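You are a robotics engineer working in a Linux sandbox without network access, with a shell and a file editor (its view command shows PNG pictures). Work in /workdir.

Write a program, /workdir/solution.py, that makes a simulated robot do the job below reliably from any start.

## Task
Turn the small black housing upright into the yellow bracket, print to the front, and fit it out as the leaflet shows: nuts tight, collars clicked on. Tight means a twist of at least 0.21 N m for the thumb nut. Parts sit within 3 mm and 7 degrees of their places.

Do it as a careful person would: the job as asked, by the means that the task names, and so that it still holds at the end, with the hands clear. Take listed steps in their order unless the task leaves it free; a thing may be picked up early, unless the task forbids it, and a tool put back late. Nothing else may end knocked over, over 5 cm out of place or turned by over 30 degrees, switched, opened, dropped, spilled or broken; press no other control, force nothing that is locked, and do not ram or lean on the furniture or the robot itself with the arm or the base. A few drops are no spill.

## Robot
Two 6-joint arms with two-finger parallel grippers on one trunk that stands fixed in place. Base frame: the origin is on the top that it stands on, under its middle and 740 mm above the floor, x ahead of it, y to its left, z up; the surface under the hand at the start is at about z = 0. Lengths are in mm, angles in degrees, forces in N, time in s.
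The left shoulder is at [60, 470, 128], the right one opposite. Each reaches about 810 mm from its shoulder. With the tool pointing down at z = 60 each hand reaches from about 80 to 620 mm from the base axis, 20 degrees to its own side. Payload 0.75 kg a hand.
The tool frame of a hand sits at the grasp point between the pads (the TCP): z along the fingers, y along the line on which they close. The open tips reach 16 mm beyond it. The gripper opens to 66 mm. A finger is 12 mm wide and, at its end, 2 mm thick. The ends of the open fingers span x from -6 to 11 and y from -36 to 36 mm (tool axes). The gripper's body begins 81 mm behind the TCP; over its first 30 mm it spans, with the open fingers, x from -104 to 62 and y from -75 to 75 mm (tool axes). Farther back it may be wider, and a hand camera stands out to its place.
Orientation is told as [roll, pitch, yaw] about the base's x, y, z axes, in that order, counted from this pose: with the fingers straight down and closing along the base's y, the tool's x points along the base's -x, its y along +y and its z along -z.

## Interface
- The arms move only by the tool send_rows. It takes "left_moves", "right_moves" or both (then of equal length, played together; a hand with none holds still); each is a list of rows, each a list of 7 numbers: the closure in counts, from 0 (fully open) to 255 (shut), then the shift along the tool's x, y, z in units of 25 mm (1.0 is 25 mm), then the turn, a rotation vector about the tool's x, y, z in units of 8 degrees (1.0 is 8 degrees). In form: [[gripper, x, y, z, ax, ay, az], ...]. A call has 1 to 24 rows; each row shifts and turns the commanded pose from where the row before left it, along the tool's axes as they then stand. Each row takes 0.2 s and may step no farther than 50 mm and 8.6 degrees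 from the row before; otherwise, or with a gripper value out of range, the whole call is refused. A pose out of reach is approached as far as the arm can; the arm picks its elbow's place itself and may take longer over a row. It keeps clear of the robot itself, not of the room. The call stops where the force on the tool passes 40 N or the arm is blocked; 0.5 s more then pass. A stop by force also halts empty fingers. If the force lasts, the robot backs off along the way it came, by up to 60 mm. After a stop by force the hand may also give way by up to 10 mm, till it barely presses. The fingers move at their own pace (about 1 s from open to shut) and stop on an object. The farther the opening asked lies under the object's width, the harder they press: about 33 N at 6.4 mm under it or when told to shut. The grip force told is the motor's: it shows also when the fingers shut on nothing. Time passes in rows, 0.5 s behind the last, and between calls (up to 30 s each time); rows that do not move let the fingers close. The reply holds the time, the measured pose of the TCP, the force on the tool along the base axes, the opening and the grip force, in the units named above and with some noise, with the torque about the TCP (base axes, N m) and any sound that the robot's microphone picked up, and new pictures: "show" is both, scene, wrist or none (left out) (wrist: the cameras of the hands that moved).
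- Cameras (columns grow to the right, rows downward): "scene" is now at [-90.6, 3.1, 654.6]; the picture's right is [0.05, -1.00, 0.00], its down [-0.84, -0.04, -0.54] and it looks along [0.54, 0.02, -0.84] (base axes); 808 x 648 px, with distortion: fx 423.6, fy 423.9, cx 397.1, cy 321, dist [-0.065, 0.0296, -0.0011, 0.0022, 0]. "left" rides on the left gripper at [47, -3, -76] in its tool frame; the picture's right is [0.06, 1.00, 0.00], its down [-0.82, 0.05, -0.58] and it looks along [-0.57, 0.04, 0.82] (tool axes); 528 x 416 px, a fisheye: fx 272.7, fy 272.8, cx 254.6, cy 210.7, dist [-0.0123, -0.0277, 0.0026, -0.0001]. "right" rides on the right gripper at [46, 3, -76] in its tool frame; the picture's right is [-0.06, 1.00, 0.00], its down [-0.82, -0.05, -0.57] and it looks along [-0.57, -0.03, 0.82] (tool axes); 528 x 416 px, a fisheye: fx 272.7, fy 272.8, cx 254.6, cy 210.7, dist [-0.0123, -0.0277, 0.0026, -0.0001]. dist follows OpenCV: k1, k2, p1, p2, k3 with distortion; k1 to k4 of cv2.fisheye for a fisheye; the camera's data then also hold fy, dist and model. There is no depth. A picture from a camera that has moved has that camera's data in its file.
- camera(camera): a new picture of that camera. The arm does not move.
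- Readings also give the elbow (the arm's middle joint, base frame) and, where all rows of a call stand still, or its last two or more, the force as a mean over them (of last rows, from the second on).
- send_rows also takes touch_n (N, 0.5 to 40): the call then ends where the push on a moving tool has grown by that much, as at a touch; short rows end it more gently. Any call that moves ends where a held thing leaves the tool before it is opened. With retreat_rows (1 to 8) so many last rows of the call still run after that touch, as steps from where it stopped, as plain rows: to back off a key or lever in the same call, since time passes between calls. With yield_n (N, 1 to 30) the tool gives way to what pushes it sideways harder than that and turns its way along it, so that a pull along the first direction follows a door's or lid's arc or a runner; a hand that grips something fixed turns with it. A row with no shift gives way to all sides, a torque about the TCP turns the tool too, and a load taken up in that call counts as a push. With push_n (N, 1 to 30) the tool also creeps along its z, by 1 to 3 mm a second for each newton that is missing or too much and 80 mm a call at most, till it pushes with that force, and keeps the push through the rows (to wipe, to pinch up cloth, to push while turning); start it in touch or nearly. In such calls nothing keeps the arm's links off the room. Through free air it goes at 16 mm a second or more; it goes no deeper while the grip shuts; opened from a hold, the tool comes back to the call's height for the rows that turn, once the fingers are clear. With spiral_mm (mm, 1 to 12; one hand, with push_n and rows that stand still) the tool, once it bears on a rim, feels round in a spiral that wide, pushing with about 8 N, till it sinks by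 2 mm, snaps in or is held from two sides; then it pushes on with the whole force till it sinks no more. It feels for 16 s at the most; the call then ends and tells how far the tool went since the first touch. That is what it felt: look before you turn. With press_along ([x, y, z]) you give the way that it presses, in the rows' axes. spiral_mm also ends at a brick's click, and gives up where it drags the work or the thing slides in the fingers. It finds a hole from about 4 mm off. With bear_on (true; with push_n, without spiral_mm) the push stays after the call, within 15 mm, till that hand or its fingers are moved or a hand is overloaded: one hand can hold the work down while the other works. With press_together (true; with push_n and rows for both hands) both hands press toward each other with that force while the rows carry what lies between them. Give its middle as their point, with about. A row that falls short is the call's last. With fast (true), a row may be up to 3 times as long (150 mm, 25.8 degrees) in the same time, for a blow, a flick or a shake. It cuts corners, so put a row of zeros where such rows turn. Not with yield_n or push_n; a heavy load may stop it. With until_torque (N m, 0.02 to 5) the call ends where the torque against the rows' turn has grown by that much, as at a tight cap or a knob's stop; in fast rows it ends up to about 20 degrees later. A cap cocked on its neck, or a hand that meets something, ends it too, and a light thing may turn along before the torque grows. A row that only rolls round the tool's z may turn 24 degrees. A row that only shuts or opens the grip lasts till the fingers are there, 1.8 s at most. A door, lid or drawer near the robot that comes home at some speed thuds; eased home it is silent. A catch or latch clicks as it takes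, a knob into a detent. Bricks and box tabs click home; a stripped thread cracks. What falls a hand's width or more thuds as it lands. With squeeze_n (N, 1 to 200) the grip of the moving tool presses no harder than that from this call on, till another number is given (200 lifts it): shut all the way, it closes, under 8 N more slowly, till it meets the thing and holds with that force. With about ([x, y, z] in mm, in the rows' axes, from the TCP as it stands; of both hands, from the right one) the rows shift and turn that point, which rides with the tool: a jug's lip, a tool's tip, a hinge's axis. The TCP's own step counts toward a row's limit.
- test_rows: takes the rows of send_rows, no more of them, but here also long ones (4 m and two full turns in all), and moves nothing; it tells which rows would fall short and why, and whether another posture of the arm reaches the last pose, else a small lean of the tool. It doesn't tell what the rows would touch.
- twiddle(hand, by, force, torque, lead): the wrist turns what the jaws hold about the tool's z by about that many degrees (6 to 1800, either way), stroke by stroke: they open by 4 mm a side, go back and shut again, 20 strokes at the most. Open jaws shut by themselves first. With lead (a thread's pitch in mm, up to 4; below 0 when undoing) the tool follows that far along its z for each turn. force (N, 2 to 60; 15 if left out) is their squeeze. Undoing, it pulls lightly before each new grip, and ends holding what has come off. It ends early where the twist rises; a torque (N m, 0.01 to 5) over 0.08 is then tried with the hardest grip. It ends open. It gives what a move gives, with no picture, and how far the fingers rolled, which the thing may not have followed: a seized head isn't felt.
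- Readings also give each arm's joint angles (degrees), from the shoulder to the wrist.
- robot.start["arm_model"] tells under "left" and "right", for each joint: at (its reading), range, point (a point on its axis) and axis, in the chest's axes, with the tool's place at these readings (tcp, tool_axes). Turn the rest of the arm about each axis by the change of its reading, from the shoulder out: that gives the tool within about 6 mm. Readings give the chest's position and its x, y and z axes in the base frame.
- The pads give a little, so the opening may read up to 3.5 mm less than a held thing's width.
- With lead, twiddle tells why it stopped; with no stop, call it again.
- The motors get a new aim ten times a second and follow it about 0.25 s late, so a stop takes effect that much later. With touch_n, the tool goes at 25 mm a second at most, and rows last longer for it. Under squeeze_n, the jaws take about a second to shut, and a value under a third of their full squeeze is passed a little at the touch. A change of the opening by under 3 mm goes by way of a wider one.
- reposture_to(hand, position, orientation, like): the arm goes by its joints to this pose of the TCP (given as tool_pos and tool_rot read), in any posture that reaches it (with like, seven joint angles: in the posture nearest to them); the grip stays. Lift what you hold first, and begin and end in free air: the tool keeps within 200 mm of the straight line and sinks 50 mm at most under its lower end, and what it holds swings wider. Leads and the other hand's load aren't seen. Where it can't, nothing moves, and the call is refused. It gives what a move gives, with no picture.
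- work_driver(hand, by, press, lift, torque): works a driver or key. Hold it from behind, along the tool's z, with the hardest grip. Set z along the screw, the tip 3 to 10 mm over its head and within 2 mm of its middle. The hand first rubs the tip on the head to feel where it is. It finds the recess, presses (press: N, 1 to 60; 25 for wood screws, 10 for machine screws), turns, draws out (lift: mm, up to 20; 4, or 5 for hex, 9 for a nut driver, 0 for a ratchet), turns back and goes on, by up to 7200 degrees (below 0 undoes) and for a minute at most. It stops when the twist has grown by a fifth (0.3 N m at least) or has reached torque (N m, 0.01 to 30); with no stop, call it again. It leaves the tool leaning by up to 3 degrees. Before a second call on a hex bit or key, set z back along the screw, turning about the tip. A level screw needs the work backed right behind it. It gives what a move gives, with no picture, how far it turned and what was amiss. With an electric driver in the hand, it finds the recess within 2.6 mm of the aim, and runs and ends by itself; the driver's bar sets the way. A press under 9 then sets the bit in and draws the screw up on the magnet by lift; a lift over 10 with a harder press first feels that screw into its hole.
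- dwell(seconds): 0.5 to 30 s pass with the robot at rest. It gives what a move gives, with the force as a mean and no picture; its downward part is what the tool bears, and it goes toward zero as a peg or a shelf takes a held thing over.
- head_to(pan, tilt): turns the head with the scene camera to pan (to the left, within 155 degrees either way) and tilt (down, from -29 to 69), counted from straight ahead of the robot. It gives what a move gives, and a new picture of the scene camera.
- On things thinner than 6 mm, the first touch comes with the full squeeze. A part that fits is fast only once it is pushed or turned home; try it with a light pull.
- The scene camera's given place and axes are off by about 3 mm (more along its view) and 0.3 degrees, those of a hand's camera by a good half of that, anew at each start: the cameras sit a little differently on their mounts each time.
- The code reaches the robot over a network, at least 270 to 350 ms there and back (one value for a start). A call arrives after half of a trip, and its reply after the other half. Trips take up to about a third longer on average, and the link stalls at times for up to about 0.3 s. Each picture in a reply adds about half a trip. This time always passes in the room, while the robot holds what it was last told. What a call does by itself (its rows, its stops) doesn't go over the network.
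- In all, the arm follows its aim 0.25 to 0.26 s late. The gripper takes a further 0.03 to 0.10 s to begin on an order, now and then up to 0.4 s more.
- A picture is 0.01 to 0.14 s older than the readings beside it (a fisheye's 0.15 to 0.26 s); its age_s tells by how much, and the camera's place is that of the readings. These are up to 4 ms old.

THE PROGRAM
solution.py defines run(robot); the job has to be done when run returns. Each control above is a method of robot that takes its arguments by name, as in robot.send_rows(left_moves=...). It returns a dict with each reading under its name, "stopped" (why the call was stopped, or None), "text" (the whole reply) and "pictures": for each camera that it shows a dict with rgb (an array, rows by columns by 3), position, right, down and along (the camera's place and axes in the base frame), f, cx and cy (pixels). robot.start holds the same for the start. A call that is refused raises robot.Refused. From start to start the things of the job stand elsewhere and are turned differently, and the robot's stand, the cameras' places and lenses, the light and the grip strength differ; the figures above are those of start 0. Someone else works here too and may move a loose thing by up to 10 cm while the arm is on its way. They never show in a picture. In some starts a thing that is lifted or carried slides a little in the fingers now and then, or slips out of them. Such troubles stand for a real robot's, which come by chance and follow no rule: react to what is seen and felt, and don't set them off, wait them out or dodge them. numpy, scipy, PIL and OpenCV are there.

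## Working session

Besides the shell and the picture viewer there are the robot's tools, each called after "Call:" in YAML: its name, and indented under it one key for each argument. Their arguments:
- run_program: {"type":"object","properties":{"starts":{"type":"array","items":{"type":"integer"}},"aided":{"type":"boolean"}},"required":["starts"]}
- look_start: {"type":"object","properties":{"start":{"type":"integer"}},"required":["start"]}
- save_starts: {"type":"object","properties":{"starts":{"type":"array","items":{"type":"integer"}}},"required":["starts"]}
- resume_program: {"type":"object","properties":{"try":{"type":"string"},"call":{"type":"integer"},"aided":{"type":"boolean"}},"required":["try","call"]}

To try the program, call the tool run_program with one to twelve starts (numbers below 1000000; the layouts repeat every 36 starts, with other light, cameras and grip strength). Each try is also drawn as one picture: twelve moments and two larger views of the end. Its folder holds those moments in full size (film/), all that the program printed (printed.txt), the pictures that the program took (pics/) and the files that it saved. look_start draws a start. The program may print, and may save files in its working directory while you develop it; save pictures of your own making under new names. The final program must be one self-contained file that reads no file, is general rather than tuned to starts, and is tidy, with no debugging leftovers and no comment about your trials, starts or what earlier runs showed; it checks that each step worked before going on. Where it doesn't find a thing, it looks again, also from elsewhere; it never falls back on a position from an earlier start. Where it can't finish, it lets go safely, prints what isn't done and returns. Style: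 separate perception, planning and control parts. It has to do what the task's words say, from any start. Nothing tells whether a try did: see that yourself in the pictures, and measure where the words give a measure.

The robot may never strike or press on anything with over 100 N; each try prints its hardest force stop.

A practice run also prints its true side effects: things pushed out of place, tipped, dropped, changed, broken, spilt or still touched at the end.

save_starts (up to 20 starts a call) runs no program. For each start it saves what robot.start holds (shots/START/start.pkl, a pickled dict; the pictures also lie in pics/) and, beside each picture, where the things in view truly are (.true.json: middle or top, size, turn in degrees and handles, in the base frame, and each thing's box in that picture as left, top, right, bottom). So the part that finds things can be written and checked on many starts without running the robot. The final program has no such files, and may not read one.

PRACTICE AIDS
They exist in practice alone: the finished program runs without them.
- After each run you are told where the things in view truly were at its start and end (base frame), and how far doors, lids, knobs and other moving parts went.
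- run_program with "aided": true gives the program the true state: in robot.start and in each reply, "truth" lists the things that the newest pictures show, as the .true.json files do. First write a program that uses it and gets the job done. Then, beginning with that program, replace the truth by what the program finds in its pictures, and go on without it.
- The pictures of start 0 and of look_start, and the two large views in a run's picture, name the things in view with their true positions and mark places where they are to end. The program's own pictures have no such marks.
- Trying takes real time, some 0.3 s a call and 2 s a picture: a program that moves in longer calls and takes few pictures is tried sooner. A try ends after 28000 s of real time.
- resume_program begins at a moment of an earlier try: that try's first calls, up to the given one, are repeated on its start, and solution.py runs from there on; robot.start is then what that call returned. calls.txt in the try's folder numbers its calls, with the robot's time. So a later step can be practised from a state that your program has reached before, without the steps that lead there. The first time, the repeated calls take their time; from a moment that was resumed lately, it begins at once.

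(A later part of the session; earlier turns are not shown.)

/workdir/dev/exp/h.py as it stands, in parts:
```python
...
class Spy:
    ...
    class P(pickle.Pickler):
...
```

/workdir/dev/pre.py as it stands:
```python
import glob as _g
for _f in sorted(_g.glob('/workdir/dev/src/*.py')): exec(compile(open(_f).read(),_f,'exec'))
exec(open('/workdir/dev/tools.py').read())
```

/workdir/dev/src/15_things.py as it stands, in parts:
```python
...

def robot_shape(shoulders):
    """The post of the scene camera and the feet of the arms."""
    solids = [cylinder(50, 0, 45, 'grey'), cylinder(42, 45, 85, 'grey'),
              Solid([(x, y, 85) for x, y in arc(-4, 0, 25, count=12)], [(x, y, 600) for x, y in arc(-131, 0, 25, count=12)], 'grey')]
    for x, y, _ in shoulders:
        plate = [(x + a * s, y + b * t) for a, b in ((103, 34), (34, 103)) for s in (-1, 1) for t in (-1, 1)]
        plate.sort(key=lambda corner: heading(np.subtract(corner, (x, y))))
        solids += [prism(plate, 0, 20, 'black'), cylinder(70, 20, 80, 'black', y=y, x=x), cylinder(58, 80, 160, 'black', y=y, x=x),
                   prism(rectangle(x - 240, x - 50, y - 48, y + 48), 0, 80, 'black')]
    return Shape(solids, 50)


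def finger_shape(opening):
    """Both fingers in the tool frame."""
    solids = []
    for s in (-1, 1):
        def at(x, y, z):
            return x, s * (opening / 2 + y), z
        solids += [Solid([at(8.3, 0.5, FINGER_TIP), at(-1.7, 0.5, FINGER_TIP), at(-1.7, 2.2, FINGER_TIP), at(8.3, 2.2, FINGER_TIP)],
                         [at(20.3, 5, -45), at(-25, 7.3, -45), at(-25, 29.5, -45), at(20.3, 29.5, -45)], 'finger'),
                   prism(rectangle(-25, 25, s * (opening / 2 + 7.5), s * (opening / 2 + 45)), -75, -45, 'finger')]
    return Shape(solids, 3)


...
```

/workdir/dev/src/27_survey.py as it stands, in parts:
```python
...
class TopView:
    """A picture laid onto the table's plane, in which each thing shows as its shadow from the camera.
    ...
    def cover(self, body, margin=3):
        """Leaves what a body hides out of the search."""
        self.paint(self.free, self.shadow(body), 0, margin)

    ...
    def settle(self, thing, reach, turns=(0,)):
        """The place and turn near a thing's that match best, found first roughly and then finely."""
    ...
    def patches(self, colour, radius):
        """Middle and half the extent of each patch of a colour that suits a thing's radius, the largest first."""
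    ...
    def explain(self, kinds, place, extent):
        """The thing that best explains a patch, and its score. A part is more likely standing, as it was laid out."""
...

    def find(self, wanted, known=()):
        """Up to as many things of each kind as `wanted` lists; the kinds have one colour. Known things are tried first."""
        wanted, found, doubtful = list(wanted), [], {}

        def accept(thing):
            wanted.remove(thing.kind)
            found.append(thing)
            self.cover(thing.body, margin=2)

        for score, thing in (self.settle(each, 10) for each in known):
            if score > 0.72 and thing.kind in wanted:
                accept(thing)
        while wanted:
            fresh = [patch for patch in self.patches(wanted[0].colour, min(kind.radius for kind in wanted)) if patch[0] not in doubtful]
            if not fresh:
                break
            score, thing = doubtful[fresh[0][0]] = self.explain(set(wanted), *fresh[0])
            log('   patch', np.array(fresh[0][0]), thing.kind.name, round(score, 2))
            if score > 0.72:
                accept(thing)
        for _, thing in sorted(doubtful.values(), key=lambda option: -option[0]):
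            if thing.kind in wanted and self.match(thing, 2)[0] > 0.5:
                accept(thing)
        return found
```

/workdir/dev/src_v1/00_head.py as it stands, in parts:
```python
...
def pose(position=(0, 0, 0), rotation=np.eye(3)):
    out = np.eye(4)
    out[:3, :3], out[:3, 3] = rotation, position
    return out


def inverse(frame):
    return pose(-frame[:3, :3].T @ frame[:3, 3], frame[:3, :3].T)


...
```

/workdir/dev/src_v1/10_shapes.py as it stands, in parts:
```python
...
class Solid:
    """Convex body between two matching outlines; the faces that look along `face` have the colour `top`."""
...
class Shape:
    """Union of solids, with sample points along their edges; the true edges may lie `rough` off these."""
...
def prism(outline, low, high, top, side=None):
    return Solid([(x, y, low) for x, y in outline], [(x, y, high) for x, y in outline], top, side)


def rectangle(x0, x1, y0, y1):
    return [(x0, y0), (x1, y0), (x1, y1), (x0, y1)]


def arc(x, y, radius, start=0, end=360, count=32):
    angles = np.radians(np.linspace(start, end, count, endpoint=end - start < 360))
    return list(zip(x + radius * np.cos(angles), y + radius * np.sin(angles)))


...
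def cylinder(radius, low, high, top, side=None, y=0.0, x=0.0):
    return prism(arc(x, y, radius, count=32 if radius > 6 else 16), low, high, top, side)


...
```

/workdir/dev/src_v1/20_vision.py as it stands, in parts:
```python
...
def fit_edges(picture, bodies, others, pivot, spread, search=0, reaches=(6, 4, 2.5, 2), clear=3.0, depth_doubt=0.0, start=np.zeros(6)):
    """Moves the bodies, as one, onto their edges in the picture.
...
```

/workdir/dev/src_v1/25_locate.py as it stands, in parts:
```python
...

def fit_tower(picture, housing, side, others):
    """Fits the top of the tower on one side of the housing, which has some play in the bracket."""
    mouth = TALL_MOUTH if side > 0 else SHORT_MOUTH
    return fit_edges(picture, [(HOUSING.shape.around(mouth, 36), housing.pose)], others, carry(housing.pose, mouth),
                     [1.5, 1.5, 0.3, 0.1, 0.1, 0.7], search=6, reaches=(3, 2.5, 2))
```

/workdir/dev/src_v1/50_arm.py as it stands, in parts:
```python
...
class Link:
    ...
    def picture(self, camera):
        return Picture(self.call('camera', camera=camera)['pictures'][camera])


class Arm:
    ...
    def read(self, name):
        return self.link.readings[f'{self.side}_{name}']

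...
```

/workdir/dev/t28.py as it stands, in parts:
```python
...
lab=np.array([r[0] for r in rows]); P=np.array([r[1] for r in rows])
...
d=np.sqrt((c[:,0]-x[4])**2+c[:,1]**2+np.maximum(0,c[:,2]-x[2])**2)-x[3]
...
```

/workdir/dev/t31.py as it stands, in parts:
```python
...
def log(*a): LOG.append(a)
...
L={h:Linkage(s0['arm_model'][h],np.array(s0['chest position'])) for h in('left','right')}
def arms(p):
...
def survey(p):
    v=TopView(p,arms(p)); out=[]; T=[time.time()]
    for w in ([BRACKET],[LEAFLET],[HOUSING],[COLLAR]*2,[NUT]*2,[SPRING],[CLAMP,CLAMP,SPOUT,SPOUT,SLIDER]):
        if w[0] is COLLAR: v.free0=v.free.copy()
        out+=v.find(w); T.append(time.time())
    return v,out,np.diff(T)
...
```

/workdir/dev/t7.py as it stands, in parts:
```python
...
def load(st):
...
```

View /workdir/dev/v.jpg

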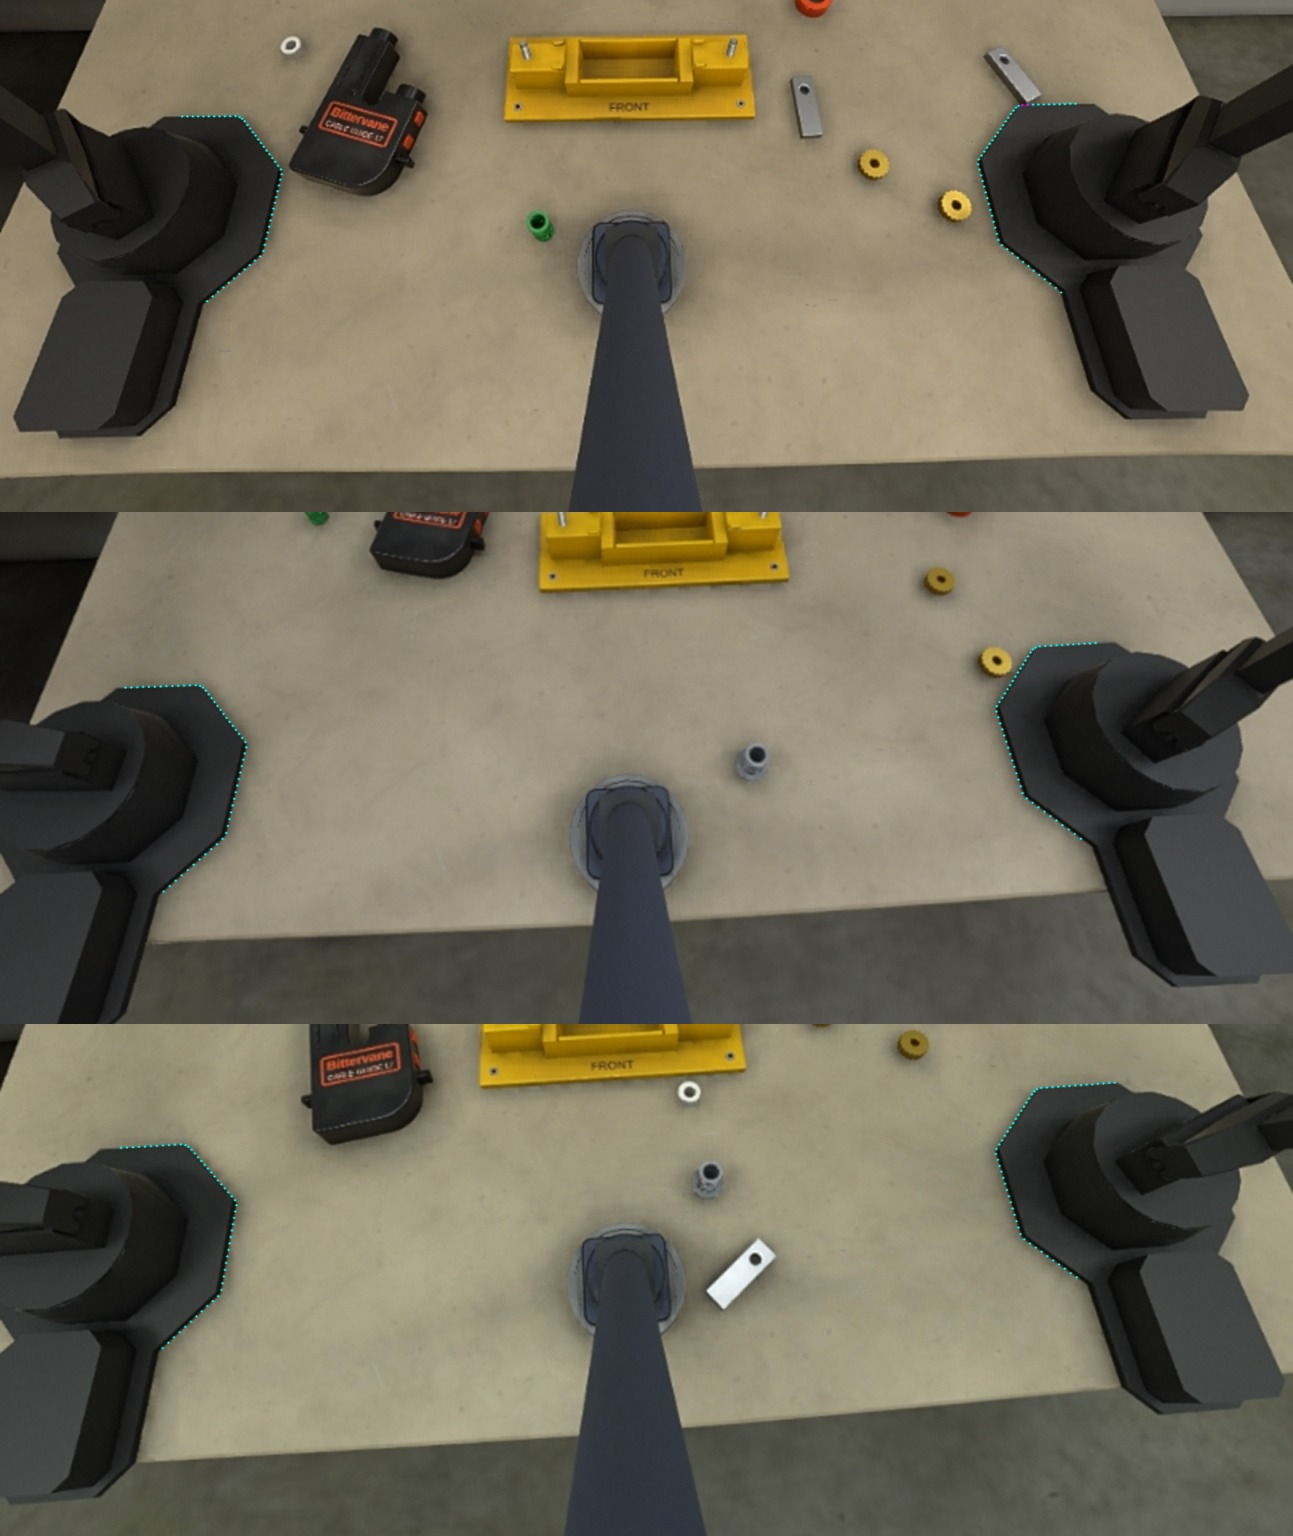

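```bash
cd /workdir/dev; python3 - <<'E'
s=open('src/15_things.py').read()
a=s.index('def robot_shape'); b=s.index('def finger_shape')
s=s[:a]+'''def foot_plates(shoulders):
    return Shape([prism(arc(x, y, 109.7, 22.5, 382.5, 8), 0, 10.4, 'black') for x, y, _ in shoulders], 6)


def robot_shape(shoulders):
    """The post of the scene camera and the feet of the arms."""
    solids = [cylinder(50, 0, 45, 'grey'), cylinder(42, 45, 85, 'grey'),
              Solid([(x, y, 85) for x, y in arc(-4, 0, 25, count=12)], [(x, y, 600) for x, y in arc(-131, 0, 25, count=12)], 'grey')]
    for x, y, _ in shoulders:
        solids += [cylinder(72, 10, 80, 'black', y=y, x=x), cylinder(58, 80, 160, 'black', y=y, x=x),
                   prism(rectangle(x - 240, x - 50, y - 52, y + 52), 0, 80, 'black')]
    return Shape(solids + foot_plates(shoulders).solids, 50)


'''+s[b:]
open('src/15_things.py','w').write(s)
s=open('src/25_locate.py').read()
s=s.replace('def fit_tower(','''def correct_scene_camera(picture, shoulders):
    """Corrects the scene camera's pose by the arms' foot plates in its picture."""
    fit = fit_edges(picture, [(foot_plates(shoulders), pose())], [(robot_shape(shoulders), pose([0, 0, -0.1]))], picture.pose[:3, 3],
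                    [3, 3, 5, 0.3, 0.3, 0.3], search=8)
    if fit.score > 0.5:
        picture.pose = inverse(fit.motion) @ picture.pose


def fit_tower(''')
open('src/25_locate.py','w').write(s)
s=open('src/27_survey.py').read()
a=s.index('    def find(self')
s=s[:a]+'''    def find(self, wanted, known=()):
        """At most the things that `wanted` lists by their kinds, which have one colour. Known things are tried first."""
        wanted, found, trials = list(wanted), [], {}

        def accept(options, least):
            for score, thing in sorted(options, key=lambda option: -option[0]):
                if score > least and thing.kind in wanted:
                    wanted.remove(thing.kind)
                    found.append(thing)
                    self.cover(thing.body, margin=2)

        accept([self.settle(thing, 10) for thing in known], 0.75)
        while wanted and (fresh := [patch for patch in self.patches(wanted[0].colour, min(kind.radius for kind in wanted))
                                    if patch[0] not in trials]):
            score, thing = trials[fresh[0][0]] = self.explain(set(wanted), *fresh[0])
            log('   patch', np.array(fresh[0][0]), thing.kind.name, round(score, 2))
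            if score > 0.6:
                self.cover(thing.body, margin=2)
            if score > 0.8 and len(wanted) == 1:
                break
        accept(trials.values(), 0.55)
        return found
'''
open('src/27_survey.py','w').write(s)
s=open('t31.py').read()
s=s.replace("    v=TopView(p,arms(p))","    correct_scene_camera(p,[l.shoulder for l in L.values()])\n    v=TopView(p,arms(p))")
open('t31.py','w').write(s)
E
python3 t31.py $(cd ../runs; ls -d 02[01]*) $(seq 0 35) $(seq 136 155) | cut -c1-330
```

```text
9 5.0 ['MISS spring [230. 384.  22.] vis0.3']
10 6.2 ['NO FIXTURE']
11 4.7 ['NO FIXTURE']
15 5.0 ['MISS collar [ 435. -293.   10.] vis0.0']
22 5.0 ['MISS spring [463. 429.  22.] vis0.4']
26 4.8 ['MISS toe clamp [-91. -22.   6.] vis0.0']
30 5.4 ['MISS spring [481. 360.  22.] vis0.0']
138 5.3 ['MISS spring [481. 360.  22.] vis0.0']
142 6.0 ['NO FIXTURE']
146 5.1 ['NO FIXTURE']
151 6.8 ['BAD slider [497.  75.   7.] d211 a0 vis0.0', 'MISS spring [282. 427.  22.] vis0.0', 'MISS slider [350. -77.   7.] vis1.0', 'NO FIXTURE']
154 9.3 ['NO FIXTURE']
155 5.7 ['NO FIXTURE']
{'bracket': array([0.95, 0.96, 0.97]), 'leaflet': array([0.58, 0.73, 0.84]), 'housing': array([0.81, 0.88, 0.91]), 'collar': array([0.61, 0.82, 0.87]), 'thumb nut': array([0.19, 0.8 , 0.87]), 'spring': array([0.45, 0.79, 0.85]), 'toe clamp': array([0.28, 0.43, 0.89]), 'hose spout': array([0.35, 0.48, 0.89]), 'slider': array([0.2
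scale% rot dx dy resid max [0.38 0.07 0.79 1.15 0.59 1.9 ] [-0.22  0.06 -0.3  -0.04  1.92  3.49] [ 1.4   0.24  2.31  5.02  4.29 10.02]
```

```bash
cd /workdir/dev; python3 - <<'E'
import pickle,glob,collections,re
C=collections.Counter()
for f in glob.glob('/workdir/runs/02[01]*/calls.pkl'):
    for n,name,k,r in pickle.load(open(f,'rb'))['calls']:
        ex=[l for l in r['text'].split('\n') if l.strip() and not l.startswith(('t:','left_','right_','chest','head pan','left joints allow','right joints allow'))]
        C[re.sub(r'-?[\d.]+','#',str((name,r.get('stopped'),ex,[a for a in r if not a.startswith(('left_','right_','chest','head','t','stopped','picture'))],{a:r[a] for a in r if 'hear' in a or 'sound' in a})))[:330]]+=1
for k,v in C.most_common(22): print(v,k)
E
cat >> t28.py <<'E'
d1=d.copy()
for x,z in((-80,-105),(-60,-105),(0,-130),(0,-170)):
    c=np.einsum('nij,j->ni',P[:,:3,:3],[x,0,z])+P[:,:3,3]; e=np.hypot(np.hypot(c[:,0],c[:,1]),np.maximum(0,c[:,2]-62))
    print(x,z,[(lab[i],round(e[i]),round(d1[i])) for i in np.argsort(e) if d1[i]>-1][:9])
E
python3 t28.py | tail -4 | sed 's/np.int64//g'
```

```text
1324 ('send_rows', None, [], ["right joints allow a turn about the tool's z of"], {})
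1069 ('send_rows', None, [], ["left joints allow a turn about the tool's z of"], {})
448 ('camera', None, ['taken'], [], {})
132 ('send_rows', None, ['stops so far: #, the hardest at # N'], ["left joints allow a turn about the tool's z of", 'stops so far'], {})
38 ('send_rows', None, ['stops so far: #, the hardest at # N'], ["right joints allow a turn about the tool's z of", 'stops so far'], {})
4 ('send_rows', 'stopped in row # (right hand): the torque grew by the amount asked; the commanded pose is now the measured one', ['stopped in row # (right hand): the torque grew by the amount asked; the commanded pose is now the measured one'], ["right joints allow a turn about the tool's z of"], {})
4 ('send_rows', None, ['heard: snap'], ["right joints allow a turn about the tool's z of", 'heard'], {'heard': 'snap'})
1 ('send_rows', 'stopped in row # (left hand): the torque grew by the amount asked; the commanded pose is now the measured one', ['stopped in row # (left hand): the torque grew by the amount asked; the commanded pose is now the measured one'], ["left joints allow a turn about the tool's z of"], {})
1 ('send_rows', None, ["right hand out of reach, approached as far as the arm can: row # (row #: the arm would meet the robot's body; short by # mm and # degrees)"], ['right hand out of reach, approached as far as the arm can', "right joints allow a turn about the tool's z of"], {})
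1 ('send_rows', 'stopped in row # (right hand): the force on the tool passed its limit at # N (the readings are from after the stop); the commanded pose is now the measured one', ['stops so far: #, the hardest at # N', 'stopped in row # (right hand): the force on the tool passed its limit at # N (the readings are from after the st
1 ('send_rows', 'stopped in row # (left hand): the torque grew by the amount asked; the commanded pose is now the measured one', ['stops so far: #, the hardest at # N', 'stopped in row # (left hand): the torque grew by the amount asked; the commanded pose is now the measured one'], ["left joints allow a turn about the tool's z of"
1 ('send_rows', None, ['heard: pop'], ["right joints allow a turn about the tool's z of", 'heard'], {'heard': 'pop'})
1 ('send_rows', 'stopped in row # (left hand): the held thing left the tool; the commanded pose is now the measured one', ['heard: thud', 'stopped in row # (left hand): the held thing left the tool; the commanded pose is now the measured one'], ["left joints allow a turn about the tool's z of", 'heard'], {'heard': 'thud'})
-80 -105 [((0), 115, 14), ((0), 124, 5), ((0), 127, 0), ((0), 128, 3), ((1), 131, 24), ((0), 151, 1), ((0), 151, 10), ((0), 153, -1), ((0), 154, 21)]
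-60 -105 [((0), 133, 14), ((0), 138, 0), ((0), 140, 5), ((0), 141, 3), ((1), 144, 24), ((0), 154, 1), ((0), 160, -1), ((0), 162, 10), ((0), 165, 21)]
0 -130 [((0), 177, 14), ((0), 182, 1), ((0), 184, 17), ((1), 186, 24), ((0), 187, 0), ((0), 193, 12), ((0), 193, 14), ((1), 196, 0), ((0), 196, 3)]
0 -170 [((0), 185, 14), ((1), 187, 24), ((0), 195, 17), ((0), 196, 1), ((0), 203, 0), ((0), 205, 14), ((0), 207, 28), ((0), 212, 12), ((0), 215, 3)]
```

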